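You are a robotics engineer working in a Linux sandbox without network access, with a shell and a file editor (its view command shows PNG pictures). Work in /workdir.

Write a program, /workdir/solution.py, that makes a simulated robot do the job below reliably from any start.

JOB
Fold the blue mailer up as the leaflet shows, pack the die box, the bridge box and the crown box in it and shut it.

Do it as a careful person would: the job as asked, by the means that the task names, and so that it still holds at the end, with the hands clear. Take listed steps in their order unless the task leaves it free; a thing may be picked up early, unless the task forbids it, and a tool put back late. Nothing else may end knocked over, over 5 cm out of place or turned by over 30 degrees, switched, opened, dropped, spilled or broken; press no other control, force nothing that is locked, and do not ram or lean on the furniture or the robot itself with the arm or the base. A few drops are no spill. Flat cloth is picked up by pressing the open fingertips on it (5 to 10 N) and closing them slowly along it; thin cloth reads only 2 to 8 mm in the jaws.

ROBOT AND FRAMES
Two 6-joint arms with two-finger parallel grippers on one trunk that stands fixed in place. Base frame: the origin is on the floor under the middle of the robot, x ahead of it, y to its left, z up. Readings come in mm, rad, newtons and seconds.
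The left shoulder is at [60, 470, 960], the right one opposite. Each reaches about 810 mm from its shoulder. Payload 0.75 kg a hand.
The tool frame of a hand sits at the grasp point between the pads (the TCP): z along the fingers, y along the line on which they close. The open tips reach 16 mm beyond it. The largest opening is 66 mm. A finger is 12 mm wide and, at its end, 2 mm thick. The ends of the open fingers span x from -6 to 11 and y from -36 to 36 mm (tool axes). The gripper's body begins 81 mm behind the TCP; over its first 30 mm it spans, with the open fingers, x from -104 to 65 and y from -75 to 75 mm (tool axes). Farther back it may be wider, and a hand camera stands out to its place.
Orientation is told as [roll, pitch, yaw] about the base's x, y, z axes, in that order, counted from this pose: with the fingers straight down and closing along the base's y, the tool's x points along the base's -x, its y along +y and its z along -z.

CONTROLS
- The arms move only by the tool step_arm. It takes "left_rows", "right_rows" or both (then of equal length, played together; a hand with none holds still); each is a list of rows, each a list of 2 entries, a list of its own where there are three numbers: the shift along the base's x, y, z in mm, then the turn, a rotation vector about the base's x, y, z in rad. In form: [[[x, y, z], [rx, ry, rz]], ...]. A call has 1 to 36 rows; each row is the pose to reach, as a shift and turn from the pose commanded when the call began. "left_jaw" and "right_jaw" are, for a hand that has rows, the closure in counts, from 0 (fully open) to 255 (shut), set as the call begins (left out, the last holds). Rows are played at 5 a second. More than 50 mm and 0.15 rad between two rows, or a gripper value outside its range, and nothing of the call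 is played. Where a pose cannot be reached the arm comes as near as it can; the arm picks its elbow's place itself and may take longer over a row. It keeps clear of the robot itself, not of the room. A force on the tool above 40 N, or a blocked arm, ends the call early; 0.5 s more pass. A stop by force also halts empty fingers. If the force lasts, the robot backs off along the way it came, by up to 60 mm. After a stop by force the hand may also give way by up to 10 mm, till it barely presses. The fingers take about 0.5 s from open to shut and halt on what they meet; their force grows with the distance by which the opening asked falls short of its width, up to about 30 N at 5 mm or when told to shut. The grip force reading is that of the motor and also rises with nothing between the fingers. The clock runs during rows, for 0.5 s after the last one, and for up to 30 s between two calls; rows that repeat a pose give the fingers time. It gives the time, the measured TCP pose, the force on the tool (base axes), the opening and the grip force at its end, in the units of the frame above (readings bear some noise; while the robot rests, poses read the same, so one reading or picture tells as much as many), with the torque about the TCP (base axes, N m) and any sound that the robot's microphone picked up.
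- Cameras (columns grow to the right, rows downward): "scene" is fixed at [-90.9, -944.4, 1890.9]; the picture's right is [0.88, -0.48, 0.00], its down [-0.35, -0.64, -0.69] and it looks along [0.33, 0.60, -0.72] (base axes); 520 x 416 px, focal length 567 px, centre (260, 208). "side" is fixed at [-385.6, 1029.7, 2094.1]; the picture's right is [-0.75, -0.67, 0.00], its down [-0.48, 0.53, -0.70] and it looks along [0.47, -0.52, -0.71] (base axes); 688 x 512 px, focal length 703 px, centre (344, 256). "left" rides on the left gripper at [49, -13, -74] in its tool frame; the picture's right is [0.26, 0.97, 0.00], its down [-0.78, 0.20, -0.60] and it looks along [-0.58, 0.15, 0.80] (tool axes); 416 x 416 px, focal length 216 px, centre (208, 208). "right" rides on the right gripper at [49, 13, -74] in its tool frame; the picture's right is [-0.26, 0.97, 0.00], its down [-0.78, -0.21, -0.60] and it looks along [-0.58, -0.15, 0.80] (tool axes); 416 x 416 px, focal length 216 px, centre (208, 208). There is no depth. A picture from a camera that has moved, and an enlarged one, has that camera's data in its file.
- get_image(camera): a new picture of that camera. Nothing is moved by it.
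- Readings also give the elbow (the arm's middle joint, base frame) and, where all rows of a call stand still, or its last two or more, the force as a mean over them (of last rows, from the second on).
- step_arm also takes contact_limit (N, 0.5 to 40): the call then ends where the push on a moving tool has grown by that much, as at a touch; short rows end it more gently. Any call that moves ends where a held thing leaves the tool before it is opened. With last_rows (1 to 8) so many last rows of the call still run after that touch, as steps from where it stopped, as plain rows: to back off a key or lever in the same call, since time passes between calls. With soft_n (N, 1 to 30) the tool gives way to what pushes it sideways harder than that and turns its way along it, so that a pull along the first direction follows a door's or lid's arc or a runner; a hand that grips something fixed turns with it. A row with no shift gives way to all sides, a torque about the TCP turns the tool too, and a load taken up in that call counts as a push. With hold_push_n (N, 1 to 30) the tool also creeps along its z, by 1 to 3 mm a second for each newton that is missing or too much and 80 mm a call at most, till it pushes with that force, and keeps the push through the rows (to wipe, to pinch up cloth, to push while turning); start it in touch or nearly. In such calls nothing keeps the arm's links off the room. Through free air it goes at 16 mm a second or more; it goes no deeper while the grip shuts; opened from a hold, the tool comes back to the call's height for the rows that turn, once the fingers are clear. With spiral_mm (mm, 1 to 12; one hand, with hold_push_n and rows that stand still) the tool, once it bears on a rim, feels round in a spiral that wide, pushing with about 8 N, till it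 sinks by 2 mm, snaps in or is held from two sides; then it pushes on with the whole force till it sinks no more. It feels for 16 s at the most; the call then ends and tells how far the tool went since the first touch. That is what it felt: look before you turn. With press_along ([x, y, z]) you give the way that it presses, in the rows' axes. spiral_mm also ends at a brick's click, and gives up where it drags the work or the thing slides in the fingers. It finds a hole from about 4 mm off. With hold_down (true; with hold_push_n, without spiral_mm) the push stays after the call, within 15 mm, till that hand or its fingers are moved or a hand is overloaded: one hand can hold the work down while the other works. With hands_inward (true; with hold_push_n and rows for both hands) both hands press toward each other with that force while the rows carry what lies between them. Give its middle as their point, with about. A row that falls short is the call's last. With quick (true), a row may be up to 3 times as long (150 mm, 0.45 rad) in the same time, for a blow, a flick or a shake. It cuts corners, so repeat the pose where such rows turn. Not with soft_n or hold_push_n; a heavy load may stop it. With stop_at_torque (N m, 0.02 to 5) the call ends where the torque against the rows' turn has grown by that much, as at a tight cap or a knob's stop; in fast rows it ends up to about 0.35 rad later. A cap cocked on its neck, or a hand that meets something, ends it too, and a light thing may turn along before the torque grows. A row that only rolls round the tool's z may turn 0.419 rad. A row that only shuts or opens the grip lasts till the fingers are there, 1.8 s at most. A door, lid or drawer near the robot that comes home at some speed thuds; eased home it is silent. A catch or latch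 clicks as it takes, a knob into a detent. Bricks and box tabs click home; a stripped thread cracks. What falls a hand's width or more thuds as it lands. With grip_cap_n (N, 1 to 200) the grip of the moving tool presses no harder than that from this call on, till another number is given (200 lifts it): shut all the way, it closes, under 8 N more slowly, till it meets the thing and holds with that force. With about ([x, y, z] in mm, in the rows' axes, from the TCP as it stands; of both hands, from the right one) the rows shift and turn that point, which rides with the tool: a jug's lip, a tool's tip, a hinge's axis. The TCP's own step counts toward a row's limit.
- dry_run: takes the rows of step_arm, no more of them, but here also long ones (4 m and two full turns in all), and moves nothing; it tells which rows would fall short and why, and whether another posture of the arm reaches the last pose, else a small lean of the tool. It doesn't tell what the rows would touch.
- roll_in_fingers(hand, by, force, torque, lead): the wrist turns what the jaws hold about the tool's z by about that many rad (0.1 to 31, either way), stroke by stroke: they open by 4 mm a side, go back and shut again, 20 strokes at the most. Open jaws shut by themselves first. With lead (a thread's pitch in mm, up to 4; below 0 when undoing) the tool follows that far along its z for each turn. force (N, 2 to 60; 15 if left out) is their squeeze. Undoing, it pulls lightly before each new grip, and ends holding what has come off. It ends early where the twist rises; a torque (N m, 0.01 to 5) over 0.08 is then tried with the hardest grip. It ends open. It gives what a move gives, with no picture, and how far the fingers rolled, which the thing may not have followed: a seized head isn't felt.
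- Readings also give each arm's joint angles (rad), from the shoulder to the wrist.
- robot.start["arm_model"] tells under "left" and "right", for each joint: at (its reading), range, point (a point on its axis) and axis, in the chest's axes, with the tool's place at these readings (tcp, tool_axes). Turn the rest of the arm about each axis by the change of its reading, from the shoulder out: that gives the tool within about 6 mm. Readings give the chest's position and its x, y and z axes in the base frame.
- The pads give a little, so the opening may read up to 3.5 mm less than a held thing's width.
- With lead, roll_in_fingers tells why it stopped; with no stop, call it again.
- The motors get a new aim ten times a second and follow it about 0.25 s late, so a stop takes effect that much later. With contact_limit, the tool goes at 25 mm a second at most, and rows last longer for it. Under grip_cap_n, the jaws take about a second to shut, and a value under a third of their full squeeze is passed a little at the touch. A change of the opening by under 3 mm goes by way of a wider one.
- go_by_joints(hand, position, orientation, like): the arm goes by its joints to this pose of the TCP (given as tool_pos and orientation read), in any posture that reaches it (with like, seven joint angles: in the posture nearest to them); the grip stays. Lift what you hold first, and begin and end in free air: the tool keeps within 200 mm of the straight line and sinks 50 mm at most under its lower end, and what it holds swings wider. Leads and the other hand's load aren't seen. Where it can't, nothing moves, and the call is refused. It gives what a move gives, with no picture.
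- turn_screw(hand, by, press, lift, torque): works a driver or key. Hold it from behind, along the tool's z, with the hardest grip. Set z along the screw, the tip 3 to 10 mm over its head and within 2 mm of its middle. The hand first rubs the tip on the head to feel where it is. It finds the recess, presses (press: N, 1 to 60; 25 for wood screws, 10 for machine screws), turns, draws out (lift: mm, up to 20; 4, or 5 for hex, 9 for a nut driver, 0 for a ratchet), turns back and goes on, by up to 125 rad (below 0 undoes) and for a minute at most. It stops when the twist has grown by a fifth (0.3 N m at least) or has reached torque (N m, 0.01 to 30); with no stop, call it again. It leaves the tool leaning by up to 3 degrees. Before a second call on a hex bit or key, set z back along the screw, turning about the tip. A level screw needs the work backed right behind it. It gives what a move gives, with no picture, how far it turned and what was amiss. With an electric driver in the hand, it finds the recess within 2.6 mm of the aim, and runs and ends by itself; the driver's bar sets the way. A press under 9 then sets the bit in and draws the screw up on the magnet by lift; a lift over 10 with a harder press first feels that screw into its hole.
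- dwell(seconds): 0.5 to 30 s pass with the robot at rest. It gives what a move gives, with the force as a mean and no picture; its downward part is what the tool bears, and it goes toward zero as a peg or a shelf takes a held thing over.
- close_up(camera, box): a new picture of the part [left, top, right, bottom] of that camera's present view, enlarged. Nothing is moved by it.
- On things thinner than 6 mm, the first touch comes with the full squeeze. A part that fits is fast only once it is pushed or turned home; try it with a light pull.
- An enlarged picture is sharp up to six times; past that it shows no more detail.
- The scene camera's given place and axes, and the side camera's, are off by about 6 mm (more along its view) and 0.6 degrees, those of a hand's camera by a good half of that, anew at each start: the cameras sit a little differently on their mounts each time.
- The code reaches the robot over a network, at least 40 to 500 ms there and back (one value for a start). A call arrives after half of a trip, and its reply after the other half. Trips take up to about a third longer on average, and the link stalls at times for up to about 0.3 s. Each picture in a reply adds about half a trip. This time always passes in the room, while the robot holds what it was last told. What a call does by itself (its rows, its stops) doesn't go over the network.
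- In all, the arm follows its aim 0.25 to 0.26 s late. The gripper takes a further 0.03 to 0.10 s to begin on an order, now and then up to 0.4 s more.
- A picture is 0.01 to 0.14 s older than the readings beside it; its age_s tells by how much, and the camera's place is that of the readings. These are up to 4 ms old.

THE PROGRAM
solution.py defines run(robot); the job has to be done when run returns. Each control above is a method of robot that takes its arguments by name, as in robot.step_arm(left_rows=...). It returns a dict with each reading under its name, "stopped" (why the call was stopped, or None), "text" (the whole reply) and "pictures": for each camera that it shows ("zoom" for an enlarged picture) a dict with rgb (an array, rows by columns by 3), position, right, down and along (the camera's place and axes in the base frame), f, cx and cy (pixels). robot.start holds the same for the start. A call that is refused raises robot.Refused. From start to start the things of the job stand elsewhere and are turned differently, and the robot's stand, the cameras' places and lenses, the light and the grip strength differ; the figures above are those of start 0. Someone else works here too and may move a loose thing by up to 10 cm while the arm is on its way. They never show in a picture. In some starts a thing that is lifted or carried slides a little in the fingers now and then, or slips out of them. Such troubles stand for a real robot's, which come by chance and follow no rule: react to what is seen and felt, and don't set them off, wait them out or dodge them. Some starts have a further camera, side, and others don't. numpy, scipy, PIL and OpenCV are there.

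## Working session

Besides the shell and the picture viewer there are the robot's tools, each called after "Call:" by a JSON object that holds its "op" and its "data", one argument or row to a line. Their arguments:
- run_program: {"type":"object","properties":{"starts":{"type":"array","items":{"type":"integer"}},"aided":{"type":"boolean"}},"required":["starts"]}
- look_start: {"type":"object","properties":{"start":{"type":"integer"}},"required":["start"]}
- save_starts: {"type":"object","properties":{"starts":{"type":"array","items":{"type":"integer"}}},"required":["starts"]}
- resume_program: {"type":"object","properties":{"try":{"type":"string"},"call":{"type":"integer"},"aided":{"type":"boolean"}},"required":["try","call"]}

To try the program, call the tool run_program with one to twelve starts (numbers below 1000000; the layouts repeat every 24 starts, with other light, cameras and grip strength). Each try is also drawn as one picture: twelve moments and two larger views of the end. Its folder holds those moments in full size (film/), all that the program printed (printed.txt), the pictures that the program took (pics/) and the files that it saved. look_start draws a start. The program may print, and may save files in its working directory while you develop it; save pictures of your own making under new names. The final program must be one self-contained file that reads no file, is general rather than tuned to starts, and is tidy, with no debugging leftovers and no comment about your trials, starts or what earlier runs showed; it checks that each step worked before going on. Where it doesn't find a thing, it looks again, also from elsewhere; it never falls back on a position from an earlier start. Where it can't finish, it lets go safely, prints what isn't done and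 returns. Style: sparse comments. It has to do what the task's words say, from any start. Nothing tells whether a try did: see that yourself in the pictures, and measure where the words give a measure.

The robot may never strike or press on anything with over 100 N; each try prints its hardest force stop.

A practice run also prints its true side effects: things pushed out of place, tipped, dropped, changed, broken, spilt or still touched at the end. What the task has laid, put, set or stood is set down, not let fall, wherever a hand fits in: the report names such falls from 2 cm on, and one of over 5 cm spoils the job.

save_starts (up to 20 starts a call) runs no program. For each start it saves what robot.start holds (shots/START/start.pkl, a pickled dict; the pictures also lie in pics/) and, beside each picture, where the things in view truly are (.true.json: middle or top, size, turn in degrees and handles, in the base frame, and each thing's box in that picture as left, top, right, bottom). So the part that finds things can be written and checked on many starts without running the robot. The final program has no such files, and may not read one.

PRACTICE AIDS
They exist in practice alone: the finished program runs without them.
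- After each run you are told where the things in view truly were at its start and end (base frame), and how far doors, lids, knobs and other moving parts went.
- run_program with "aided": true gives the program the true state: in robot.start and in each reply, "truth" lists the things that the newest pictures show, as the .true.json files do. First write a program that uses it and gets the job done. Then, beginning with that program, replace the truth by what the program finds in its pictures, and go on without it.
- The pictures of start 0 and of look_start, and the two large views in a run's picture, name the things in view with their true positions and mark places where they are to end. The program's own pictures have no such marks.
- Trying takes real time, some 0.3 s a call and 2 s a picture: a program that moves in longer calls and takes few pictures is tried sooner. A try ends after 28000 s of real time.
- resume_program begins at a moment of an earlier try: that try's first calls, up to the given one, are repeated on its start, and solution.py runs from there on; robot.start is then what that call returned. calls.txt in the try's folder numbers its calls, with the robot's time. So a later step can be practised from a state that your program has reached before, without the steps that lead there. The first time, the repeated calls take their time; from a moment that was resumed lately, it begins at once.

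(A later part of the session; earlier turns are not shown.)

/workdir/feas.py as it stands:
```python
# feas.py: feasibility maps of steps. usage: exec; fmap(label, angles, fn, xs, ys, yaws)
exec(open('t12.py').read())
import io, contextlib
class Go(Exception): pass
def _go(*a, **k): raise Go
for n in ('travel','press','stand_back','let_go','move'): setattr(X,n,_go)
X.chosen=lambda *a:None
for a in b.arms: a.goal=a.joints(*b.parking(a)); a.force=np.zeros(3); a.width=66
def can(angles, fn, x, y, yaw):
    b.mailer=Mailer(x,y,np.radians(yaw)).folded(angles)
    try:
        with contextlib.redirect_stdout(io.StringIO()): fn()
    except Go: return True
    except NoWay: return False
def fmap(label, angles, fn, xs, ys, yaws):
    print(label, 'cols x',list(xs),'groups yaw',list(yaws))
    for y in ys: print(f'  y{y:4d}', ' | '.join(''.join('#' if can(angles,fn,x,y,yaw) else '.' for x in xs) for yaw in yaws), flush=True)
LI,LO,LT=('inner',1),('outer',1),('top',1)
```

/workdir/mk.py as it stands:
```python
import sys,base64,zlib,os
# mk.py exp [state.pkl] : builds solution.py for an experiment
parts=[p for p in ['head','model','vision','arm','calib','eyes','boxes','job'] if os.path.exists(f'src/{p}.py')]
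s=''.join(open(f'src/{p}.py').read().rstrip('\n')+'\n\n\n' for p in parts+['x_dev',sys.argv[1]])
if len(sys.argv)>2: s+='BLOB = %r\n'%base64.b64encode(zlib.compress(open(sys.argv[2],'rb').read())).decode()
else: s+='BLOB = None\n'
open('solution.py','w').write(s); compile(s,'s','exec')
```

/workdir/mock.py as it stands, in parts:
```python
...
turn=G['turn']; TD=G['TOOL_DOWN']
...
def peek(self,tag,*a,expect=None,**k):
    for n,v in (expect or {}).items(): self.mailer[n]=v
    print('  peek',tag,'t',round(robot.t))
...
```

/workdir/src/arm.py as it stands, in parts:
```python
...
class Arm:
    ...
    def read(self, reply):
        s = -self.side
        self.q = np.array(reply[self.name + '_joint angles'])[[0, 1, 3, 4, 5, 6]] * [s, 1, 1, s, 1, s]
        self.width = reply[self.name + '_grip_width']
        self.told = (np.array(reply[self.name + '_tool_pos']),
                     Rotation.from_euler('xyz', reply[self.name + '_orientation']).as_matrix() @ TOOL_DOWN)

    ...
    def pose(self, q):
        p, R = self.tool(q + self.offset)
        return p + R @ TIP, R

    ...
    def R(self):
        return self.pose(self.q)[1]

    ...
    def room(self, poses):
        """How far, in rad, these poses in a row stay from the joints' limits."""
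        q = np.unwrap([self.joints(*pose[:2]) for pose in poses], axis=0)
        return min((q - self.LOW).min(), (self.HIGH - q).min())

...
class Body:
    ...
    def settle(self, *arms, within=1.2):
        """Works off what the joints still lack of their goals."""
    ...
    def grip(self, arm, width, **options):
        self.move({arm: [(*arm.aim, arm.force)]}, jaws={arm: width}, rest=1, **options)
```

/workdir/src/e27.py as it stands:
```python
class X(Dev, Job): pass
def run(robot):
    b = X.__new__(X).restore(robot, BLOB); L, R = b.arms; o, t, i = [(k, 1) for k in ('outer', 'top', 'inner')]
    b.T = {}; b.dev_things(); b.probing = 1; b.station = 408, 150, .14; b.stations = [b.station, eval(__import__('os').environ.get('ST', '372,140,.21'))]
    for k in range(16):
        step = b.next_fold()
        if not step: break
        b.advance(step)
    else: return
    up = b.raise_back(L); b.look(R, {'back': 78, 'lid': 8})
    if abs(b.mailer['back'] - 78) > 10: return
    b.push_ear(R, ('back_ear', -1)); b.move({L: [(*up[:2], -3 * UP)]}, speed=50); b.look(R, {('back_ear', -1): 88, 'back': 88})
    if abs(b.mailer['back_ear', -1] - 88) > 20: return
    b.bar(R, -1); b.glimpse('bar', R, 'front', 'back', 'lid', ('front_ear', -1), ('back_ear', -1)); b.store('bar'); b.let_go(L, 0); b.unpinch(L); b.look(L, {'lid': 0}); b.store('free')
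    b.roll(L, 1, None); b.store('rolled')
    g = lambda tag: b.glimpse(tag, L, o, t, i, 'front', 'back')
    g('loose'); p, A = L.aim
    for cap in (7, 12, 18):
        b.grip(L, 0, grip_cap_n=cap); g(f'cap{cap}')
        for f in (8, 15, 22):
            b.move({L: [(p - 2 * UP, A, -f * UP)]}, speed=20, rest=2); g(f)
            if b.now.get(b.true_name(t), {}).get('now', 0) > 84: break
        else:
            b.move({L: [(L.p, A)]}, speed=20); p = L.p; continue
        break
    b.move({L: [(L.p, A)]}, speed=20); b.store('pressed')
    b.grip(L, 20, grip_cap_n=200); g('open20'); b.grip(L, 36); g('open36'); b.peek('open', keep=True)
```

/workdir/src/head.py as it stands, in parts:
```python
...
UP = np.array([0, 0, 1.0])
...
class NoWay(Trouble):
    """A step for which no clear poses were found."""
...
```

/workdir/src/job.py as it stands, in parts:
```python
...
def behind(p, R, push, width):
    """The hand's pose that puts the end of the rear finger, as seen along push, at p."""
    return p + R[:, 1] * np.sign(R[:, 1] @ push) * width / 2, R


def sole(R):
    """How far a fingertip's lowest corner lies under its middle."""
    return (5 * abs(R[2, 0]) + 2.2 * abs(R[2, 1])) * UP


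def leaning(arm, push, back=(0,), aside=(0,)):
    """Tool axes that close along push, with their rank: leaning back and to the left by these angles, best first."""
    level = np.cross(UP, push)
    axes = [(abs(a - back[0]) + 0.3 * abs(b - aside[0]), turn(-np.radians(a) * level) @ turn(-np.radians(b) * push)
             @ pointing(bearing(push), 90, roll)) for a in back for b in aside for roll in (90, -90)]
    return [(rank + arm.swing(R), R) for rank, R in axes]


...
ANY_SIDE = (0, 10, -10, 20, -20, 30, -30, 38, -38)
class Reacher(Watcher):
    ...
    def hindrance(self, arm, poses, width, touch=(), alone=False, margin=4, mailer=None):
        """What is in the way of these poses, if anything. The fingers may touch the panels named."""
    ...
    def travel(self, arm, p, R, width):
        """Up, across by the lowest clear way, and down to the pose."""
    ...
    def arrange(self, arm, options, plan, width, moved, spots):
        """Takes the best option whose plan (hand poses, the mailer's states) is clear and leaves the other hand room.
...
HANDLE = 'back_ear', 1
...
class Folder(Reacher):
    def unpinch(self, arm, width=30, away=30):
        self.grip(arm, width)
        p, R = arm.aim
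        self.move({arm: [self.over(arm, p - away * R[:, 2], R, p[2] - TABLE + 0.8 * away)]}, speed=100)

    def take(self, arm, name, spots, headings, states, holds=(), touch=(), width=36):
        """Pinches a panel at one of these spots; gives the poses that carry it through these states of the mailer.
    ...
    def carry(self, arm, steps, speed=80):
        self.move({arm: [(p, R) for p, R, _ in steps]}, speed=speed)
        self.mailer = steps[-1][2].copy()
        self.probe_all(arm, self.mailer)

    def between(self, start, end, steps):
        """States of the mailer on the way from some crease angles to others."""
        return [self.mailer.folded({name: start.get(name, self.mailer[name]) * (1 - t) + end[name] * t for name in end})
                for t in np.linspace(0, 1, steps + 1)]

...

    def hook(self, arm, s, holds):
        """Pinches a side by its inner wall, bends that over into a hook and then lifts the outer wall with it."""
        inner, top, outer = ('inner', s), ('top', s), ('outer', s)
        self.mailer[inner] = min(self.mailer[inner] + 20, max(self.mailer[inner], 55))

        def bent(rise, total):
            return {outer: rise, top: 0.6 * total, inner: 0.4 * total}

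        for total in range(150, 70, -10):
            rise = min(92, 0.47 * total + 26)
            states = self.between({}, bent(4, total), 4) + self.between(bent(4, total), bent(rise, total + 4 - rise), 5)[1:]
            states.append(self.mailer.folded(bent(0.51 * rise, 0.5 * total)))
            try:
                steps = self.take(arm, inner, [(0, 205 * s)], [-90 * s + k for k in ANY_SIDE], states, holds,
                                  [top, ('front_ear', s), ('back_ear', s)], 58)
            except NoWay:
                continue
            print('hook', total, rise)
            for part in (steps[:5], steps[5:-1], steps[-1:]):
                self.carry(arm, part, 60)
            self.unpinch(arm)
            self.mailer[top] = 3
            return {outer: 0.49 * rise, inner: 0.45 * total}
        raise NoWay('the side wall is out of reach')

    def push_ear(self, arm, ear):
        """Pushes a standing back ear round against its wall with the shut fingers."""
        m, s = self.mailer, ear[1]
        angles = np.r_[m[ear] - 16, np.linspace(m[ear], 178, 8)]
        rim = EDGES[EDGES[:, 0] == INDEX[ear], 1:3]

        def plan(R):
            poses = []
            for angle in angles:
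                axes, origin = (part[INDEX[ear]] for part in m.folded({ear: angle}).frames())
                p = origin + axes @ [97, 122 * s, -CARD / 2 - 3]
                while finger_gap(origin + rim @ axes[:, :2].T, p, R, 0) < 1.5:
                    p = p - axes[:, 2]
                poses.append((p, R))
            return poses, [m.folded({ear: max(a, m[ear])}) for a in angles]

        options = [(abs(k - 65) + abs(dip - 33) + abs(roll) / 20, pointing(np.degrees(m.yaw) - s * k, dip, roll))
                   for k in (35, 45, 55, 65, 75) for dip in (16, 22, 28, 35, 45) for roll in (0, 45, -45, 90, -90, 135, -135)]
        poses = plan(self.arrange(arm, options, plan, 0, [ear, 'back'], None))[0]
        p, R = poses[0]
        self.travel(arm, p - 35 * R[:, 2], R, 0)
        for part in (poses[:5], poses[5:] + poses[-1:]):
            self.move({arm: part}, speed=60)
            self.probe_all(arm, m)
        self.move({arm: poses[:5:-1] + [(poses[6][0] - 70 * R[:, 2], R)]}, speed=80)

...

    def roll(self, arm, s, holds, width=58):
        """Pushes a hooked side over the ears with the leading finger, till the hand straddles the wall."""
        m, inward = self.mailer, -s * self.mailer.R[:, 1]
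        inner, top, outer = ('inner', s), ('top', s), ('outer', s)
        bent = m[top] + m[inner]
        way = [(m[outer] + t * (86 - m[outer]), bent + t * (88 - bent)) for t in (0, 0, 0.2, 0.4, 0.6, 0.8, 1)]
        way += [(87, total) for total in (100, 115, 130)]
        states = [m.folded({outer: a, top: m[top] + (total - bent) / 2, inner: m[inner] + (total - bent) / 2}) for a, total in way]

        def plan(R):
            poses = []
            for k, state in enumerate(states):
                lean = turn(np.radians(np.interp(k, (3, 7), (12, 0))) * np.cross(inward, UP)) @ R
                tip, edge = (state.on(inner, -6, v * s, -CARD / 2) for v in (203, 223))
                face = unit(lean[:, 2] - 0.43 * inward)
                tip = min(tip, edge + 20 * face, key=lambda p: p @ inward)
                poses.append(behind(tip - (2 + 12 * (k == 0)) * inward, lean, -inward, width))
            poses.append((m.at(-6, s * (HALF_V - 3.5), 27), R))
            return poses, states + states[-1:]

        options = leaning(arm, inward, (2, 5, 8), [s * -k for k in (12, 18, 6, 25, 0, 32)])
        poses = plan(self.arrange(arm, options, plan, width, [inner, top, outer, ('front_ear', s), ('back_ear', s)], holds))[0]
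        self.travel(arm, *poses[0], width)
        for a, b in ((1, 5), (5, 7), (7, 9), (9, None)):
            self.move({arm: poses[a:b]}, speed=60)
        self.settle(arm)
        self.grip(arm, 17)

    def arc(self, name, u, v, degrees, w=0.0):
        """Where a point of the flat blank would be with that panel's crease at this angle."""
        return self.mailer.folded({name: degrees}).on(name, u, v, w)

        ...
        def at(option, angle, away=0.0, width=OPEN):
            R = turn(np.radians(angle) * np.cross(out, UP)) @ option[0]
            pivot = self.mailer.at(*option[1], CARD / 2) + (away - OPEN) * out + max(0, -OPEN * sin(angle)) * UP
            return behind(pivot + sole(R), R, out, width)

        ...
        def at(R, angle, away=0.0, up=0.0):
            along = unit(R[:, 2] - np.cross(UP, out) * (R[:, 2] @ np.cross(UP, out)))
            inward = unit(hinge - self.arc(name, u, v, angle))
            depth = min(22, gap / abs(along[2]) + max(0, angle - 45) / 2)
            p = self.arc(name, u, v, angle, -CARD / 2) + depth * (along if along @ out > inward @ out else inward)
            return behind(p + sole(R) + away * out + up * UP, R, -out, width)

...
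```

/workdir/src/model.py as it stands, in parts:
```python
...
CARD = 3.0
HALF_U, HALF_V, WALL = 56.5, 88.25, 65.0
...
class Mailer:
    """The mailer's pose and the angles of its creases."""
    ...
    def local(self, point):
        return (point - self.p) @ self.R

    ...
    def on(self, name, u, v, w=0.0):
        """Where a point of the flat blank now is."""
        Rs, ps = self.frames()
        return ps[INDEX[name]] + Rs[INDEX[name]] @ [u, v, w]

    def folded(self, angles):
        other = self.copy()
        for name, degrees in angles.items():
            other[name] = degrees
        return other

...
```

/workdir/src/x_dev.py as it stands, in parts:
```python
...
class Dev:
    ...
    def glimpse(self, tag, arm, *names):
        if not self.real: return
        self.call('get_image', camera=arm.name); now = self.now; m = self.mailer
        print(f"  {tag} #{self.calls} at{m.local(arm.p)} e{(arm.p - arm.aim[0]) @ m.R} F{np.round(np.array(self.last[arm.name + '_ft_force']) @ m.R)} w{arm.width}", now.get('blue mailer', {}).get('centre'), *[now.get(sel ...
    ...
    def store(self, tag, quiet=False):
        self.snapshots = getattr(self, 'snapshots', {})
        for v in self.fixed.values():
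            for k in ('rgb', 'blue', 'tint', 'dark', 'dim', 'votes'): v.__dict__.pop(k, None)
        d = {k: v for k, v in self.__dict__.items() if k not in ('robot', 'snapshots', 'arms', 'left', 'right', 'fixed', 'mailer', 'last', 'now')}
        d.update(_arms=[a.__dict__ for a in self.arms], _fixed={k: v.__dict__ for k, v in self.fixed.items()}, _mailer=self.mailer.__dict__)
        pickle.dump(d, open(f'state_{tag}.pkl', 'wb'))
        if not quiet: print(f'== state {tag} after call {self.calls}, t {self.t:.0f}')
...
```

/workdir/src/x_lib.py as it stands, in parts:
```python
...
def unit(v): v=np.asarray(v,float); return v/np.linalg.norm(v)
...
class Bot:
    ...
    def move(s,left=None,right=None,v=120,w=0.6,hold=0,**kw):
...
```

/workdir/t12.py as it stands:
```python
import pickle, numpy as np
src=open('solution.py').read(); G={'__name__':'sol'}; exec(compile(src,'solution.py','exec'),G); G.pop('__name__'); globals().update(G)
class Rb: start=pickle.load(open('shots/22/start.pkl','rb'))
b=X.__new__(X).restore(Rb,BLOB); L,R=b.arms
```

Call:
{"op": "resume_program", "data": {
  "try": "066_start22",
  "call": 37,
  "aided": true
}}

```text
start 22: the program ran to its end; ended at 584 s after 244 calls; force stops 0; side effects: case mailer left inner is still touched; case mailer front is still touched; case mailer right front ear is still touched; case mailer right back ear is still touched; picture: runs/073_start22/film.png
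truly, at the start (base frame, mm): blue mailer middle [374.0, 163.0, 741.0], turned -80.0 degrees; die box middle [587.0, -188.0, 755.0], turned -87.0 degrees; blue mailer inside top [378.0, 164.0, 743.0], turned -80.0 degrees; bridge box middle [502.0, -183.0, 754.0], turned -94.0 degrees; crown box middle [422.0, -178.0, 754.0], turned -100.0 degrees; blue mailer front wall middle [286.0, 148.0, 741.0], turned to 0.0 degrees (shut 90.0, open 0.0); blue mailer right front ear middle [306.0, 40.0, 741.0], turned to -0.0 degrees (shut 90.0, open 0.0); blue mailer right outer wall middle [395.0, 44.0, 741.0], turned to -0.0 degrees (shut 90.0, open 0.0); blue mailer right wall top middle [401.0, 9.0, 741.0], turned to 0.0 degrees (shut 90.0, open 0.0); blue mailer back wall middle [461.0, 179.0, 741.0], turned to 0.0 degrees (shut 90.0, open 0.0); blue mailer left front ear middle [268.0, 256.0, 741.0], turned to -0.0 degrees (shut 90.0, open 0.0); blue mailer right back ear middle [479.0, 70.0, 741.0], turned to 0.0 degrees (shut 90.0, open 0.0); blue mailer left outer wall middle [353.0, 282.0, 741.0], turned to -0.0 degrees (shut 90.0, open 0.0); blue mailer right inner wall middle [407.0, -26.0, 741.0], turned to 0.0 degrees (shut 90.0, open 0.0); blue mailer left wall top middle [346.0, 318.0, 741.0], turned to 0.0 degrees (shut 90.0, open 0.0); blue mailer left back ear middle [441.0, 287.0, 741.0], turned to 0.0 degrees (shut 90.0, open 0.0)
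truly, at the end (base frame, mm): blue mailer middle [368.0, 152.0, 742.0], turned -77.0 degrees; die box middle [587.0, -188.0, 755.0], turned -87.0 degrees; blue mailer inside top [372.0, 153.0, 744.0], turned -77.0 degrees; bridge box middle [502.0, -183.0, 754.0], turned -94.0 degrees; blue mailer left front ear middle [320.0, 228.0, 774.0], turned to 89.5 degrees (shut 90.0, open 0.0); blue mailer left outer wall middle [349.0, 238.0, 776.0], turned to 89.4 degrees (shut 90.0, open 0.0); blue mailer left inner wall middle [352.0, 225.0, 782.0], turned to 113.1 degrees (shut 90.0, open 0.0); blue mailer right front ear middle [357.0, 51.0, 772.0], turned to 64.8 degrees (shut 90.0, open 0.0); blue mailer right back ear middle [421.0, 73.0, 774.0], turned to 81.2 degrees (shut 90.0, open 0.0); blue mailer left wall top middle [349.0, 235.0, 811.0], turned to 51.3 degrees (shut 90.0, open 0.0); blue mailer left back ear middle [382.0, 242.0, 776.0], turned to 89.4 degrees (shut 90.0, open 0.0); blue mailer right outer wall middle [395.0, 34.0, 742.0], turned to 1.1 degrees (shut 90.0, open 0.0); blue mailer right lid wing middle [446.0, 65.0, 861.0], turned to 0.4 degrees (shut 90.0, open 0.0); blue mailer right wall top middle [403.0, -1.0, 742.0], turned to -0.2 degrees (shut 90.0, open 0.0); blue mailer front wall middle [314.0, 139.0, 775.0], turned to 91.4 degrees (shut 90.0, open 0.0); blue mailer back wall middle [425.0, 165.0, 775.0], turned to 86.6 degrees (shut 90.0, open 0.0)
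truly, parts that move: blue mailer front wall turns from 90 (shut) to 0 (open) degrees: 0 at the start, 0 to 92.5 on the way, 91.4 at the end; blue mailer right front ear turns from 90 (shut) to 0 (open) degrees: -0 at the start, -1.3 to 151.1 on the way, 64.8 at the end; blue mailer right outer wall turns from 90 (shut) to 0 (open) degrees: -0 at the start, -0.3 to 1.1 on the way, 1.1 at the end; blue mailer right wall top turns from 90 (shut) to 0 (open) degrees: 0 at the start, -0.5 to 1.3 on the way, -0.2 at the end; blue mailer back wall turns from 90 (shut) to 0 (open) degrees: 0 at the start, -0.1 to 86.6 on the way, 86.6 at the end; blue mailer left front ear turns from 90 (shut) to 0 (open) degrees: -0 at the start, -1.4 to 156.8 on the way, 89.5 at the end; blue mailer right back ear turns from 90 (shut) to 0 (open) degrees: 0 at the start, 0 to 172 on the way, 81.2 at the end; blue mailer left outer wall turns from 90 (shut) to 0 (open) degrees: -0 at the start, -0.2 to 93.5 on the way, 89.4 at the end
e=91?
     right z[-0.0, 0.93, -0.37]>[-0.0, 0.93, -0.37] x[-0.  -0.4 -0.9] other at[ 49.7  69.9 122.2] z[0.12, -0.86, -0.49] gap 104
  bar #226 at[ -1.5 -67.3  53.1] e[ 1.3 -2.2 -0.3] F[ 0.  3. 25.] w13.6 [370.0, 148.0, 741.0] 92.5 85.4 17.1 76.1 91.6
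== state bar after call 226, t 513
  saw z14 #234 t523 [370.9 143.3] 11.2 e[ 0.9 -4.7 -1.5] -0.8 0.65 fr=93 li=2? lfe=81(88) rfe=79(76)
== state free after call 234, t 523
     left z[0.21, -0.24, -0.95]>[0.21, -0.03, -0.98] x[1.  0.1 0.2] other at[ -2.4 -62.   53.4] z[0.0, 0.93, -0.37] gap 97
== state rolled after call 244, t 543
  loose #245 at[-7.  83.9 28.5] e[-1.  -0.9  1.5] F[-0. -1. -0.] w19.1 [369.0, 151.0, 742.0] 90.4 30.9 132.1 91.5 None
  cap7 #247 at[-6.7 85.2 28.4] e[-0.7  0.4  1.4] F[ 1. -1.  0.] w18.1 [369.0, 151.0, 742.0] 90.4 34.2 130.4 91.5 None
  8 #249 at[-6.8 85.6 23.7] e[-0.8  0.9 -1.3] F[0. 2. 6.] w17.4 [369.0, 151.0, 741.0] 90.4 39.5 128.4 91.4 None
  15 #251 at[-10.2  87.6  18.6] e[-4.2  2.9 -6.4] F[ 4. -5.  7.] w14.5 [369.0, 152.0, 741.0] 90.4 47.1 125.4 91.4 None
  22 #253 at[-14.8  89.5  14. ] e[ -8.8   4.7 -11. ] F[ 6. -5.  5.] w10.4 [368.0, 152.0, 741.0] 90.4 55.5 122.3 91.4 None
  cap12 #256 at[-14.7  90.4  11.6] e[ 0.1  0.9 -2.5] F[ 4. -6.  1.] w8.8 [368.0, 152.0, 741.0] 90.4 60.0 119.6 91.3 None
  8 #258 at[-14.7  89.8  11.4] e[ 0.3 -0.2  1.7] F[-1.  1. 15.] w8.8 [368.0, 152.0, 741.0] 90.4 60.5 119.1 91.3 None
  15 #260 at[-14.9  90.2   9.9] e[0.1 0.2 0.2] F[ 3. -2. 16.] w8.8 [368.0, 152.0, 741.0] 90.4 60.9 118.7 91.3 None
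  22 #262 at[-16.4  90.6   7. ] e[-1.4  0.6 -2.8] F[ 4. -4. 15.] w8.8 [368.0, 152.0, 741.0] 90.3 61.3 118.3 91.3 None
  cap18 #265 at[-16.   90.4   6.9] e[ 0.4 -0.2 -0. ] F[ 2. -4.  9.] w8.8 [368.0, 152.0, 741.0] 90.3 61.4 118.2 91.3 None
  8 #267 at[-15.9  90.4   6.7] e[0.2 0.8 1.5] F[-4.  9. 19.] w8.3 [368.0, 152.0, 741.0] 90.3 61.5 118.1 91.3 None
  15 #269 at[-16.   90.1   6.6] e[0.1 0.4 1.4] F[-4.  6. 22.] w8.4 [368.0, 152.0, 741.0] 90.3 61.9 117.8 91.3 None
  22 #271 at[-16.1  89.6   6.1] e[-0.  -0.1  0.9] F[-0.  3. 27.] w8.4 [368.0, 152.0, 741.0] 90.3 62.3 117.5 91.3 None
== state pressed after call 273, t 577
  open20 #275 at[-14.6  89.5   7.1] e[ 1.6 -0.5  1. ] F[ 3. -3. -4.] w19.7 [368.0, 152.0, 742.0] 90.1 57.0 117.1 91.4 None
  open36 #277 at[-13.4  87.1   7.5] e[ 2.8 -2.9  1.4] F[ 5. -6. -4.] w35.9 [368.0, 152.0, 742.0] 89.5 51.5 113.1 91.4 None
   open [368.0, 152.0, 742.0] -77.0 1 fw=91 lbe=89 lfe=90 liw=113 low=89 lwt=51 rbe=81 rfe=65 row=1
```

```bash
cd /workdir/runs/073_start22; cut -c1-220 printed.txt | head -70; ls *.png; grep -c . calls.txt
```

```text
fold the left back ear
     left z[-0.0, -0.26, -0.97]>[-0.0, -0.26, -0.97] x[-1. -0.  0.] other at[  0.  -20.    4.4] z[0.38, 0.43, -0.82] gap 36
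  saw z1 #49 t109 [378.6 150.2] 12.4 e[ 0.6 -1.8  0.5] -0.6 0.73 lbe=86
bring the blank into place
  saw z2 #63 t136 [407.5 153. ] 7.6 e[ 0.5 -2.   0.5] -0.4 0.73
raise the left inner wall
  shut #68 at[ -0.  190.1  -0.6] e[-0.  -0.1 -0.8] F[-3.  3. 22.] w62.5 [407.0, 155.0, 742.0] 0.9
  flip #70 at[ -1.6 177.1  24.2] e[-1.6  0.5 -3.5] F[-2. 11. 20.] w59.8 [411.0, 154.0, 742.0] 50.5
  saw z3 #76 t167 [411.8 152.2] 9.1 e[ 0.8 -1.8 -0.5] 0.1 0.74 li=19(23)
raise the left inner wall
  shut #83 at[  0.6 187.3  -0.6] e[ 0.6 -2.8 -0.8] F[-2. -1. 20.] w56.0 [411.0, 155.0, 742.0] 22.9
  flip #85 at[ -2.1 174.9  22.1] e[-2.1  0.3 -3. ] F[-4. 11. 22.] w51.5 [411.0, 155.0, 742.0] 77.1
  saw z4 #91 t199 [410.9 154. ] 8.9 e[ 0.9 -2.  -0.5] -0.1 0.74 li=36(38)
raise the front wall
  shut #97 at[-90.   25.1  -0.7] e[-1.6  0.1 -1. ] F[-1.  4. 25.] w63.8 [410.0, 156.0, 742.0] 0.1
  flip #99 at[-75.6  26.5  24.7] e[-0.3  1.5 -3.5] F[-11.   4.  19.] w61.8 [412.0, 155.0, 741.0] 50.6
  saw z5 #105 t228 [411.2 153.6] 7.6 e[ 0.2 -1.4 -0.5] -0.4 0.75 fr=18(22) lbe=82(86)
fold the front wall
     left z[0.16, 0.34, -0.93]>[0.16, 0.34, -0.93] x[-0.1  0.9  0.3] other at[  20.  -135.     8.8] z[0.07, 0.7, -0.71] gap 37
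  saw z6 #115 t250 [414.9 154. ] 6.4 e[ 0.9 -1.  -0.5] -0.6 0.76 fr=69
fold the front ears
     left z[0.03, -0.0, -1.0]>[0.03, 0.0, -1.0] x[ 0. -1.  0.] other at[  10.  -195.     3.6] z[0.32, 0.28, -0.91] gap 71
  saw z7 #132 t295 [414.  154.8] 6.3 e[ 0.  -1.2 -0.5] -0.7 0.80 lfe=79
fold the front ears
     left z[0.04, -0.26, -0.97]>[0.13, 0.24, -0.96] x[-0.   1.  -0.3] other at[  10.  -195.     9.4] z[0.36, 0.68, -0.64] gap 38
  saw z8 #150 t342 [414.5 156.1] 6.7 e[ 1.5 -0.9 -0.5] -0.3 0.83 rfe=79
bring the blank into place
  saw z9 #163 t362 [374.5 142.7] 12.1 e[ 0.5 -0.3 -0.5] 0.1 0.81
fold the back wall
       Counter({'the platform': 4, 'the joints': 3, "body ('front_ear', 1)": 3})
       Counter({'the joints': 9, "finger ('front_ear', 1)": 1})
break 84 80
  saw z10 #179 t405 [375.4 144.4] 12.2 e[ 0.4 -0.6  0.5] -0.8 0.76 ba=31 lbe=84(80)
fold the left outer wall
       Counter({'the joints': 18})
     left z[-0.0, -0.59, -0.81]>[0.0, 0.45, -0.89] x[-1. -0.  0.] other at[  -0.  -195.     4.7] z[0.34, 0.54, -0.77] gap 42
hook 140 91.8
  saw z11 #196 t444 [376.5 144.8] 11.9 e[ 0.5 -1.2 -0.5] -0.1 0.71 fr=64 lfe=79(83) lo=44 li=68(64)
     left z[-0.42, -0.87, -0.27]>[0.1, -0.87, -0.49] x[-0.7  0.5 -0.5] other at[  -0.3 -195.1    4.7] z[0.34, 0.54, -0.77] gap 86
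  saw z12 #207 t467 [375.7 144.6] 12.1 e[ 0.7 -1.4 -0.5] 0.1 0.74 ba=78 li=8
     right z[0.37, 0.8, -0.47]>[0.37, 0.8, -0.47] x[-0.2 -0.4 -0.9] other at[ 75.1  71.8 121.9] z[-0.04, -0.87, -0.5] gap 105
  saw z13 #218 t494 [370.9 146.4] 11.1 e[ 0.9 -1.6  0.5] -0.9 0.72 ba=88(85) li=8(18) lo=40(43) rbe=91?
     right z[-0.0, 0.93, -0.37]>[-0.0, 0.93, -0.37] x[-0.  -0.4 -0.9] other at[ 49.7  69.9 122.2] z[0.12, -0.86, -0.49] gap 104
  bar #226 at[ -1.5 -67.3  53.1] e[ 1.3 -2.2 -0.3] F[ 0.  3. 25.] w13.6 [370.0, 148.0, 741.0] 92.5 85.4 17.1 76.1 91.6
== state bar after call 226, t 513
  saw z14 #234 t523 [370.9 143.3] 11.2 e[ 0.9 -4.7 -1.5] -0.8 0.65 fr=93 li=2? lfe=81(88) rfe=79(76)
== state free after call 234, t 523
     left z[0.21, -0.24, -0.95]>[0.21, -0.03, -0.98] x[1.  0.1 0.2] other at[ -2.4 -62.   53.4] z[0.0, 0.93, -0.37] gap 97
== state rolled after call 244, t 543
  loose #245 at[-7.  83.9 28.5] e[-1.  -0.9  1.5] F[-0. -1. -0.] w19.1 [369.0, 151.0, 742.0] 90.4 30.9 132.1 91.5 None
  cap7 #247 at[-6.7 85.2 28.4] e[-0.7  0.4  1.4] F[ 1. -1.  0.] w18.1 [369.0, 151.0, 742.0] 90.4 34.2 130.4 91.5 None
  8 #249 at[-6.8 85.6 23.7] e[-0.8  0.9 -1.3] F[0. 2. 6.] w17.4 [369.0, 151.0, 741.0] 90.4 39.5 128.4 91.4 None
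  15 #251 at[-10.2  87.6  18.6] e[-4.2  2.9 -6.4] F[ 4. -5.  7.] w14.5 [369.0, 152.0, 741.0] 90.4 47.1 125.4 91.4 None
  22 #253 at[-14.8  89.5  14. ] e[ -8.8   4.7 -11. ] F[ 6. -5.  5.] w10.4 [368.0, 152.0, 741.0] 90.4 55.5 122.3 91.4 None
  cap12 #256 at[-14.7  90.4  11.6] e[ 0.1  0.9 -2.5] F[ 4. -6.  1.] w8.8 [368.0, 152.0, 741.0] 90.4 60.0 119.6 91.3 None
  8 #258 at[-14.7  89.8  11.4] e[ 0.3 -0.2  1.7] F[-1.  1. 15.] w8.8 [368.0, 152.0, 741.0] 90.4 60.5 119.1 91.3 None
  15 #260 at[-14.9  90.2   9.9] e[0.1 0.2 0.2] F[ 3. -2. 16.] w8.8 [368.0, 152.0, 741.0] 90.4 60.9 118.7 91.3 None
  22 #262 at[-16.4  90.6   7. ] e[-1.4  0.6 -2.8] F[ 4. -4. 15.] w8.8 [368.0, 152.0, 741.0] 90.3 61.3 118.3 91.3 None
  cap18 #265 at[-16.   90.4   6.9] e[ 0.4 -0.2 -0. ] F[ 2. -4.  9.] w8.8 [368.0, 152.0, 741.0] 90.3 61.4 118.2 91.3 None
  8 #267 at[-15.9  90.4   6.7] e[0.2 0.8 1.5] F[-4.  9. 19.] w8.3 [368.0, 152.0, 741.0] 90.3 61.5 118.1 91.3 None
  15 #269 at[-16.   90.1   6.6] e[0.1 0.4 1.4] F[-4.  6. 22.] w8.4 [368.0, 152.0, 741.0] 90.3 61.9 117.8 91.3 None
  22 #271 at[-16.1  89.6   6.1] e[-0.  -0.1  0.9] F[-0.  3. 27.] w8.4 [368.0, 152.0, 741.0] 90.3 62.3 117.5 91.3 None
== state pressed after call 273, t 577
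  open20 #275 at[-14.6  89.5   7.1] e[ 1.6 -0.5  1. ] F[ 3. -3. -4.] w19.7 [368.0, 152.0, 742.0] 90.1 57.0 117.1 91.4 None
  open36 #277 at[-13.4  87.1   7.5] e[ 2.8 -2.9  1.4] F[ 5. -6. -4.] w35.9 [368.0, 152.0, 742.0] 89.5 51.5 113.1 91.4 None
   open [368.0, 152.0, 742.0] -77.0 1 fw=91 lbe=89 lfe=90 liw=113 low=89 lwt=51 rbe=81 rfe=65 row=1
film.png
z01_look.png
z02_look.png
z03_look.png
z04_look.png
z05_look.png
z06_look.png
z07_look.png
z08_look.png
z09_look.png
z10_look.png
z11_look.png
z12_look.png
z13_look.png
z14_look.png
z15_open.png
281
```

View /workdir/runs/073_start22/z15_open.png

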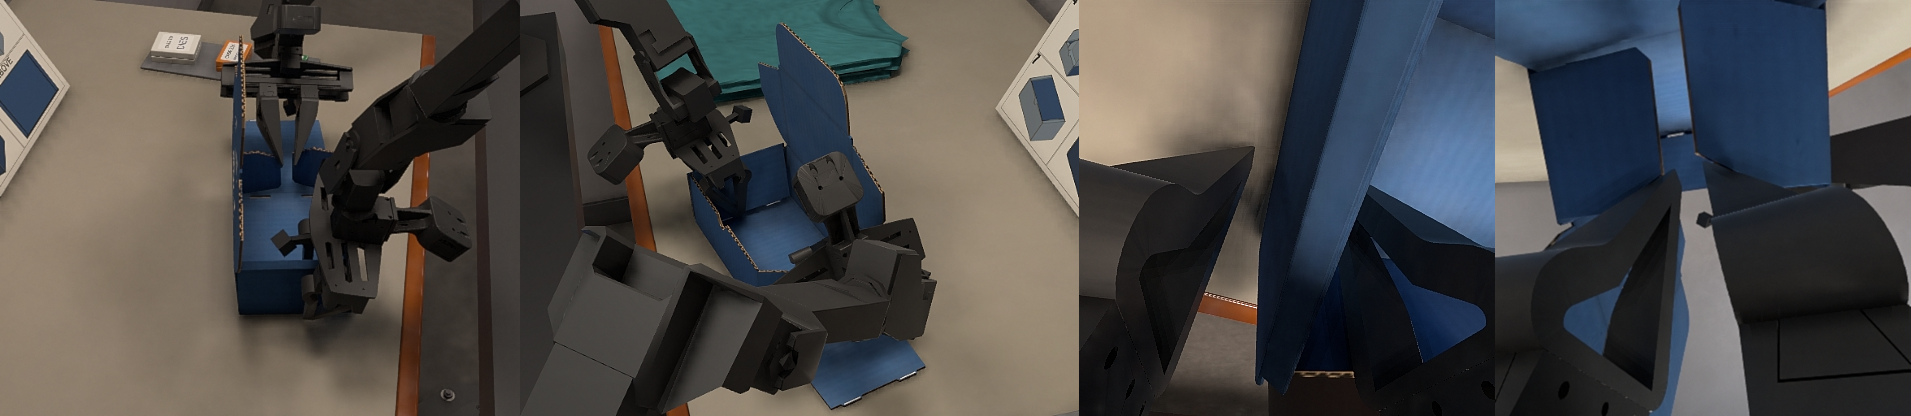

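```bash
cd /workdir
python - <<'E'
s=open('src/job.py').read()
a=s.index("    def hook(self"); b=s.index("    def push_ear(self")
s=s[:a]+'''    def hook(self, arm, s, holds):
        """Pinches a side by its inner wall and lifts the outer wall with it."""
        inner, top, outer = ('inner', s), ('top', s), ('outer', s)
        self.mailer[inner] = min(self.mailer[inner] + 20, max(self.mailer[inner], 55))
        for bent in (50, 38, 26):
            states = self.between({}, {outer: 4, inner: 80}, 2) + self.between({outer: 4, inner: 80}, {outer: 92, inner: bent}, 5)[1:]
            states.append(self.mailer.folded({outer: 47, inner: 42}))
            try:
                steps = self.take(arm, inner, [(0, 205 * s)], [-90 * s + k for k in ANY_SIDE], states, holds,
                                  [top, ('front_ear', s), ('back_ear', s)], 58)
            except NoWay:
                continue
            print('hook', bent)
            self.carry(arm, steps, 60)
            self.unpinch(arm)
            return {outer: 45, inner: 40}
        raise NoWay('the side wall is out of reach')

'''+s[b:]
a=s.index("    def roll(self"); b=s.index("    def arc(self")
s=s[:a]+'''    def roll(self, arm, s, holds, width=40, root=11):
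        """Pushes a side over the ears with the leading finger, till the hand straddles the wall.

        The fingertip bears close to the inner wall's crease, so that the narrow top folds first."""
        m, inward = self.mailer, -s * self.mailer.R[:, 1]
        inner, top, outer = ('inner', s), ('top', s), ('outer', s)
        way = [(m[outer] + t * (90 - m[outer]), m[top], m[inner] + 5 * t, 0) for t in (0, 0, 0.25, 0.5, 0.75, 1)]
        way += [(90, max(13, m[top]), 65, 16), (90, 40, 70, 16), (90, 65, 70, 14), (90, 90, 70, 12)]
        states = [m.folded({outer: a, top: b, inner: c}) for a, b, c, _ in way]

        def plan(R):
            poses = []
            for k, (state, step) in enumerate(zip(states, way)):
                lean = turn(np.radians(np.interp(k, (1, 5), (20, 0))) * np.cross(inward, UP)) @ R
                tip, edge = (state.on(inner, -6, v * s, -CARD / 2) for v in (160.25 + root, 223))
                tip = min(tip, edge + (63 - root) * unit(lean[:, 2] - 0.43 * inward), key=lambda p: p @ inward)
                around = unit(np.cross(np.cross(UP, inward), tip - state.on(top, -6, 153.25 * s)))
                force = step[3] * unit(around - 0.3 * UP)
                poses.append((*behind(tip + sole(R) - (1 + 12 * (k == 0)) * inward, lean, -inward, width), force))
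            poses.append((*behind(m.at(-6, s * (HALF_V - 20), 25), R, -inward, width), np.zeros(3)))
            poses.append((m.at(-6, s * (HALF_V - 3.5), 22), R, np.zeros(3)))
            return poses, states + states[-1:] * 2

        def bare(R):
            poses, states = plan(R)
            return [pose[:2] for pose in poses], states

        options = leaning(arm, inward, (2, 5, 8), [s * -k for k in (12, 18, 6, 25, 0, 32)])
        poses = plan(self.arrange(arm, options, bare, width, [inner, top, outer, ('front_ear', s), ('back_ear', s)], holds))[0]
        self.travel(arm, *poses[0][:2], width)
        for a, b in ((1, 6), (6, 7), (7, 8), (8, 9), (9, 10), (10, 11), (11, 12)):
            self.move({arm: poses[a:b]}, speed=60 if a < 6 else 25)
            self.glimpse(f'roll{b}', arm, outer, top, inner, 'front')
        self.settle(arm)
        self.grip(arm, 17)

'''+s[b:]
open('src/job.py','w').write(s)
s=open('src/e27.py').read()
a=s.index("    g('loose')")
s=s[:a]+'''    g('loose'); p, A = L.aim
    for cap in (7, 14):
        b.grip(L, 0, grip_cap_n=cap); g(f'cap{cap}')
        b.move({L: [(p - 2 * UP, A, -10 * UP)]}, speed=20, rest=2); g('down')
        b.move({L: [(L.p, A)]}, speed=20); p = L.p
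    b.store('pressed')
    b.grip(L, 20, grip_cap_n=200); g('open20'); b.grip(L, 36); g('open36'); b.peek('open', keep=True)
'''
open('src/e28.py','w').write(s)
E
python mk.py e28 runs/073_start22/state_179.pkl; python mock.py 2>&1 | tail -30
```

```text
fold the left outer wall
     left z[-0.0, -0.59, -0.81]>[0.0, -0.05, -1.0] x[-1. -0.  0.] other at[  -0.  -195.     3.6] z[0.33, 0.26, -0.91] gap 35
hook 50
  look t 29
     left z[-0.41, -0.87, -0.28]>[0.1, -0.87, -0.49] x[-0.7  0.5 -0.5] other at[  -0.  -195.     3.6] z[0.33, 0.26, -0.91] gap 41
  look t 46
     right z[0.37, 0.8, -0.47]>[0.37, 0.8, -0.47] x[-0.2 -0.4 -0.9] other at[ 74.1  72.  121.9] z[-0.03, -0.87, -0.5] gap 106
  look t 69
     right z[0.0, 0.93, -0.37]>[0.0, 0.93, -0.37] x[ 0.  -0.4 -0.9] other at[ 45.5  72.  122.2] z[0.1, -0.87, -0.49] gap 99
  look t 89
       Counter({'the joints': 26, "body ('wing', 1)": 4, 'body tuck': 3, 'the platform': 2, 'body lid': 1})
Traceback (most recent call last):
  File "/workdir/mock.py", line 80, in <module>
    G['run'](robot)
    ~~~~~~~~^^^^^^^
  File "solution.py", line 1612, in run
    b.roll(L, 1, None); b.store('rolled')
    ~~~~~~^^^^^^^^^^^^
  File "solution.py", line 1320, in roll
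    poses = plan(self.arrange(arm, options, bare, width, [inner, top, outer, ('front_ear', s), ('back_ear', s)], holds))[0]
                 ~~~~~~~~~~~~^^^^^^^^^^^^^^^^^^^^^^^^^^^^^^^^^^^^^^^^^^^^^^^^^^^^^^^^^^^^^^^^^^^^^^^^^^^^^^^^^^^^^^^^^^
  File "solution.py", line 1522, in arrange
    try: return super().arrange(*a)
                ~~~~~~~~~~~~~~~^^^^
  File "solution.py", line 1118, in arrange
    raise NoWay(f'the hands cannot get at the {moved[0]}')
sol.NoWay: the hands cannot get at the ('inner', 1)
```

```bash
cd /workdir; cat > t33.py <<'E'
exec(open('feas.py').read())
import collections
FE={('front_ear',1):85,('front_ear',-1):79,'front':91,('back_ear',-1):88}
for back,lid in ((86,0),(89,13)):
  b.mailer=Mailer(372,144,np.radians(12)).folded({HANDLE:86,LI:40,LO:45,**FE,'back':back,'lid':lid})
  def arr(arm,options,plan,width,moved,spots):
    for _,o in sorted(options,key=lambda o:o[0]):
        poses,states=plan(o)
        if arm.room(poses[-1:])<0: continue
        if np.sign(o[:,0]@b.mailer.R[:,0])<0: continue
        print(np.round(o[:,2]@b.mailer.R,2).tolist(),[(k,w) for k,(p,m) in enumerate(zip(poses,states)) if (w:=b.hindrance(arm,[p],width,moved,alone=True,mailer=m))][:4])
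    raise NoWay
  b.arrange=arr
  try: b.roll(L,1,None)
  except NoWay: pass
E
python t33.py
```

```text
[0.21, -0.03, -0.98] [(0, 'the joints'), (1, 'the joints'), (9, "body ('back_ear', 1)")]
[0.1, -0.03, -0.99] [(9, "body ('back_ear', 1)")]
[0.31, -0.03, -0.95] [(0, 'the joints'), (1, 'the joints'), (2, 'the joints'), (9, "body ('back_ear', 1)")]
[0.21, -0.09, -0.97] [(2, 'the joints')]
[0.0, -0.03, -1.0] [(2, 'the joints'), (9, "body ('back_ear', 1)")]
[0.42, -0.03, -0.91] [(0, 'the joints'), (1, 'the joints'), (2, 'the joints'), (9, 'the platform')]
[0.1, -0.09, -0.99] [(2, 'the joints')]
[0.31, -0.08, -0.95] [(0, 'the joints'), (1, 'the joints'), (2, 'the joints')]
[0.21, -0.14, -0.97] [(2, 'the joints')]
[0.53, -0.03, -0.85] [(0, 'the platform'), (1, 'the platform'), (8, 'the platform'), (9, 'the platform')]
[0.0, -0.09, -1.0] [(2, 'the joints')]
[0.42, -0.08, -0.9] [(0, 'the joints'), (1, 'the joints'), (2, 'the joints'), (10, 'the platform')]
[0.1, -0.14, -0.98] [(2, 'the joints')]
[0.31, -0.13, -0.94] [(1, 'the joints'), (2, 'the joints'), (3, 'the joints')]
[0.53, -0.07, -0.84] [(0, 'the platform'), (1, 'the platform'), (8, 'the platform'), (9, 'the platform')]
[-0.0, -0.14, -0.99] [(2, 'the joints'), (3, 'the joints')]
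[0.42, -0.13, -0.9] [(0, 'the platform'), (1, 'the platform'), (2, 'the joints'), (3, 'the joints')]
[0.53, -0.12, -0.84] [(0, 'the joints'), (1, 'the joints'), (2, 'the platform'), (3, 'the platform')]
[0.21, -0.03, -0.98] [(0, 'the joints'), (1, 'the joints'), (6, 'body lid'), (7, "body ('wing', 1)")]
[0.1, -0.03, -0.99] [(5, "body ('wing', 1)"), (6, "body ('wing', 1)"), (7, "body ('wing', 1)"), (8, "body ('wing', 1)")]
[0.31, -0.03, -0.95] [(0, 'the joints'), (1, 'the joints'), (2, 'the joints'), (9, "body ('back_ear', 1)")]
[0.21, -0.09, -0.97] [(2, 'the joints'), (6, "body ('wing', 1)"), (7, "body ('wing', 1)"), (8, "body ('wing', 1)")]
[0.0, -0.03, -1.0] [(2, 'the joints'), (5, "body ('wing', 1)"), (6, "body ('wing', 1)"), (7, "body ('wing', 1)")]
[0.42, -0.03, -0.91] [(0, 'the joints'), (1, 'the joints'), (2, 'the joints'), (9, 'the platform')]
[0.1, -0.09, -0.99] [(2, 'the joints'), (6, "body ('wing', 1)"), (7, "body ('wing', 1)"), (8, "body ('wing', 1)")]
[0.31, -0.08, -0.95] [(0, 'the joints'), (1, 'the joints'), (2, 'the joints')]
[0.21, -0.14, -0.97] [(2, 'the joints'), (7, "body ('wing', 1)"), (8, "body ('wing', 1)"), (9, "body ('wing', 1)")]
[0.53, -0.03, -0.85] [(0, 'the platform'), (1, 'the platform'), (8, 'the platform'), (9, 'the platform')]
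[0.0, -0.09, -1.0] [(2, 'the joints'), (5, "body ('wing', 1)"), (6, "body ('wing', 1)"), (7, "body ('wing', 1)")]
[0.42, -0.08, -0.9] [(0, 'the joints'), (1, 'the joints'), (2, 'the joints'), (10, 'the platform')]
[0.1, -0.14, -0.98] [(2, 'the joints'), (6, "body ('wing', 1)"), (7, "body ('wing', 1)"), (8, "body ('wing', 1)")]
[0.31, -0.13, -0.94] [(1, 'the joints'), (2, 'the joints'), (3, 'the joints')]
[0.53, -0.07, -0.84] [(0, 'the platform'), (1, 'the platform'), (8, 'the platform'), (9, 'the platform')]
[-0.0, -0.14, -0.99] [(2, 'the joints'), (3, 'the joints'), (5, "body ('wing', 1)"), (6, "body ('wing', 1)")]
[0.42, -0.13, -0.9] [(0, 'the platform'), (1, 'the platform'), (2, 'the joints'), (3, 'the joints')]
[0.53, -0.12, -0.84] [(0, 'the joints'), (1, 'the joints'), (2, 'the platform'), (3, 'the platform')]
```

```bash
cd /workdir; python - <<'E'
s=open('src/job.py').read()
s=s.replace("""np.interp(k, (1, 5), (20, 0))""","""np.interp(k, (2, 5), (10, 0))""")
s=s.replace("""                tip = min(tip, edge + (63 - root) * unit(lean[:, 2] - 0.43 * inward), key=lambda p: p @ inward)
""","""                face = lean[:, 2] - 0.43 * inward
                if edge[2] > tip[2]:
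                    tip = min(tip, edge + (tip[2] - edge[2]) / face[2] * face, key=lambda p: p @ inward)
""")
s=s.replace("tip - state.on(top, -6, 153.25 * s)","tip - state.on(top, -6, 153.25 * s)")
open('src/job.py','w').write(s)
E
python mk.py e28 runs/073_start22/state_179.pkl; python t33.py | head -8;  python mock.py 2>&1 | tail -8; python - <<'E'
exec(open('/workdir/feas.py').read())
FE={('front_ear',1):85,('front_ear',-1):79,'front':91,('back_ear',-1):88}
b.mailer=Mailer(372,144,np.radians(12)).folded({HANDLE:86,LI:40,LO:45,**FE,'back':86})
X.travel=lambda *a:None; X.settle=X.grip=X.glimpse=lambda *a:None
def mv(s,paths,**k):
    for p,R,f in paths[L]: y=R[:,1]*np.sign(R[:,1]@-b.mailer.R[:,1]); print(b.mailer.local(p+20*y), f@b.mailer.R)
X.move=mv
b.roll(L,1,None)
E
```

```text
[0.21, -0.03, -0.98] []
[0.1, -0.03, -0.99] []
[0.31, -0.03, -0.95] [(0, 'the joints'), (1, 'the joints')]
[0.21, -0.09, -0.97] []
[0.0, -0.03, -1.0] [(0, 'the joints')]
[0.42, -0.03, -0.91] [(0, 'the joints'), (1, 'the joints'), (2, 'the joints'), (10, 'the platform')]
[0.1, -0.09, -0.99] [(0, 'the joints'), (1, 'the joints')]
[0.31, -0.08, -0.95] [(0, 'the joints'), (1, 'the joints'), (2, 'the joints')]
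  look t 46
     right z[0.37, 0.8, -0.47]>[0.37, 0.8, -0.47] x[-0.2 -0.4 -0.9] other at[ 74.1  72.  121.9] z[-0.03, -0.87, -0.5] gap 106
  look t 69
     right z[0.0, 0.93, -0.37]>[0.0, 0.93, -0.37] x[ 0.  -0.4 -0.9] other at[ 45.5  72.  122.2] z[0.1, -0.87, -0.49] gap 99
  look t 89
     left z[0.21, -0.2, -0.96]>[0.21, -0.03, -0.98] x[1.  0.  0.2] other at[ -2.8 -64.9  53.4] z[0.0, 0.93, -0.37] gap 97
   MOCK call 225 left body near ('inner', 1)
  peek open t 120
[  5.2 159.3  62.9] [0. 0. 0.]
[  5.1 134.7  72.1] [0. 0. 0.]
[ -6.  114.5  78.5] [0. 0. 0.]
[-6.  98.7 81.8] [0. 0. 0.]
[-6.  82.5 82. ] [0. 0. 0.]
[-6.  77.2 76.7] [ -0.   -8.5 -13.5]
[-6.  73.9 69.1] [ -0.   -2.4 -15.8]
[-6.  74.1 62.4] [ -0.    2.6 -13.8]
[-6.  77.1 56.3] [ -0.    6.  -10.4]
[-6.  68.2 25. ] [0. 0. 0.]
[-6.  64.8 22.7] [0. 0. 0.]
```

Call:
{"op": "resume_program", "data": {
  "try": "073_start22",
  "call": 179,
  "aided": true
}}

```text
start 22: the simulator could not run this start; take another
```

```bash
cd /workdir; ls runs | tail -3; ls runs/074* 2>/dev/null; cat runs/074*/printed.txt 2>/dev/null | cut -c1-200 | tail -20
```

```text
071_start22
072_start22
073_start22
```

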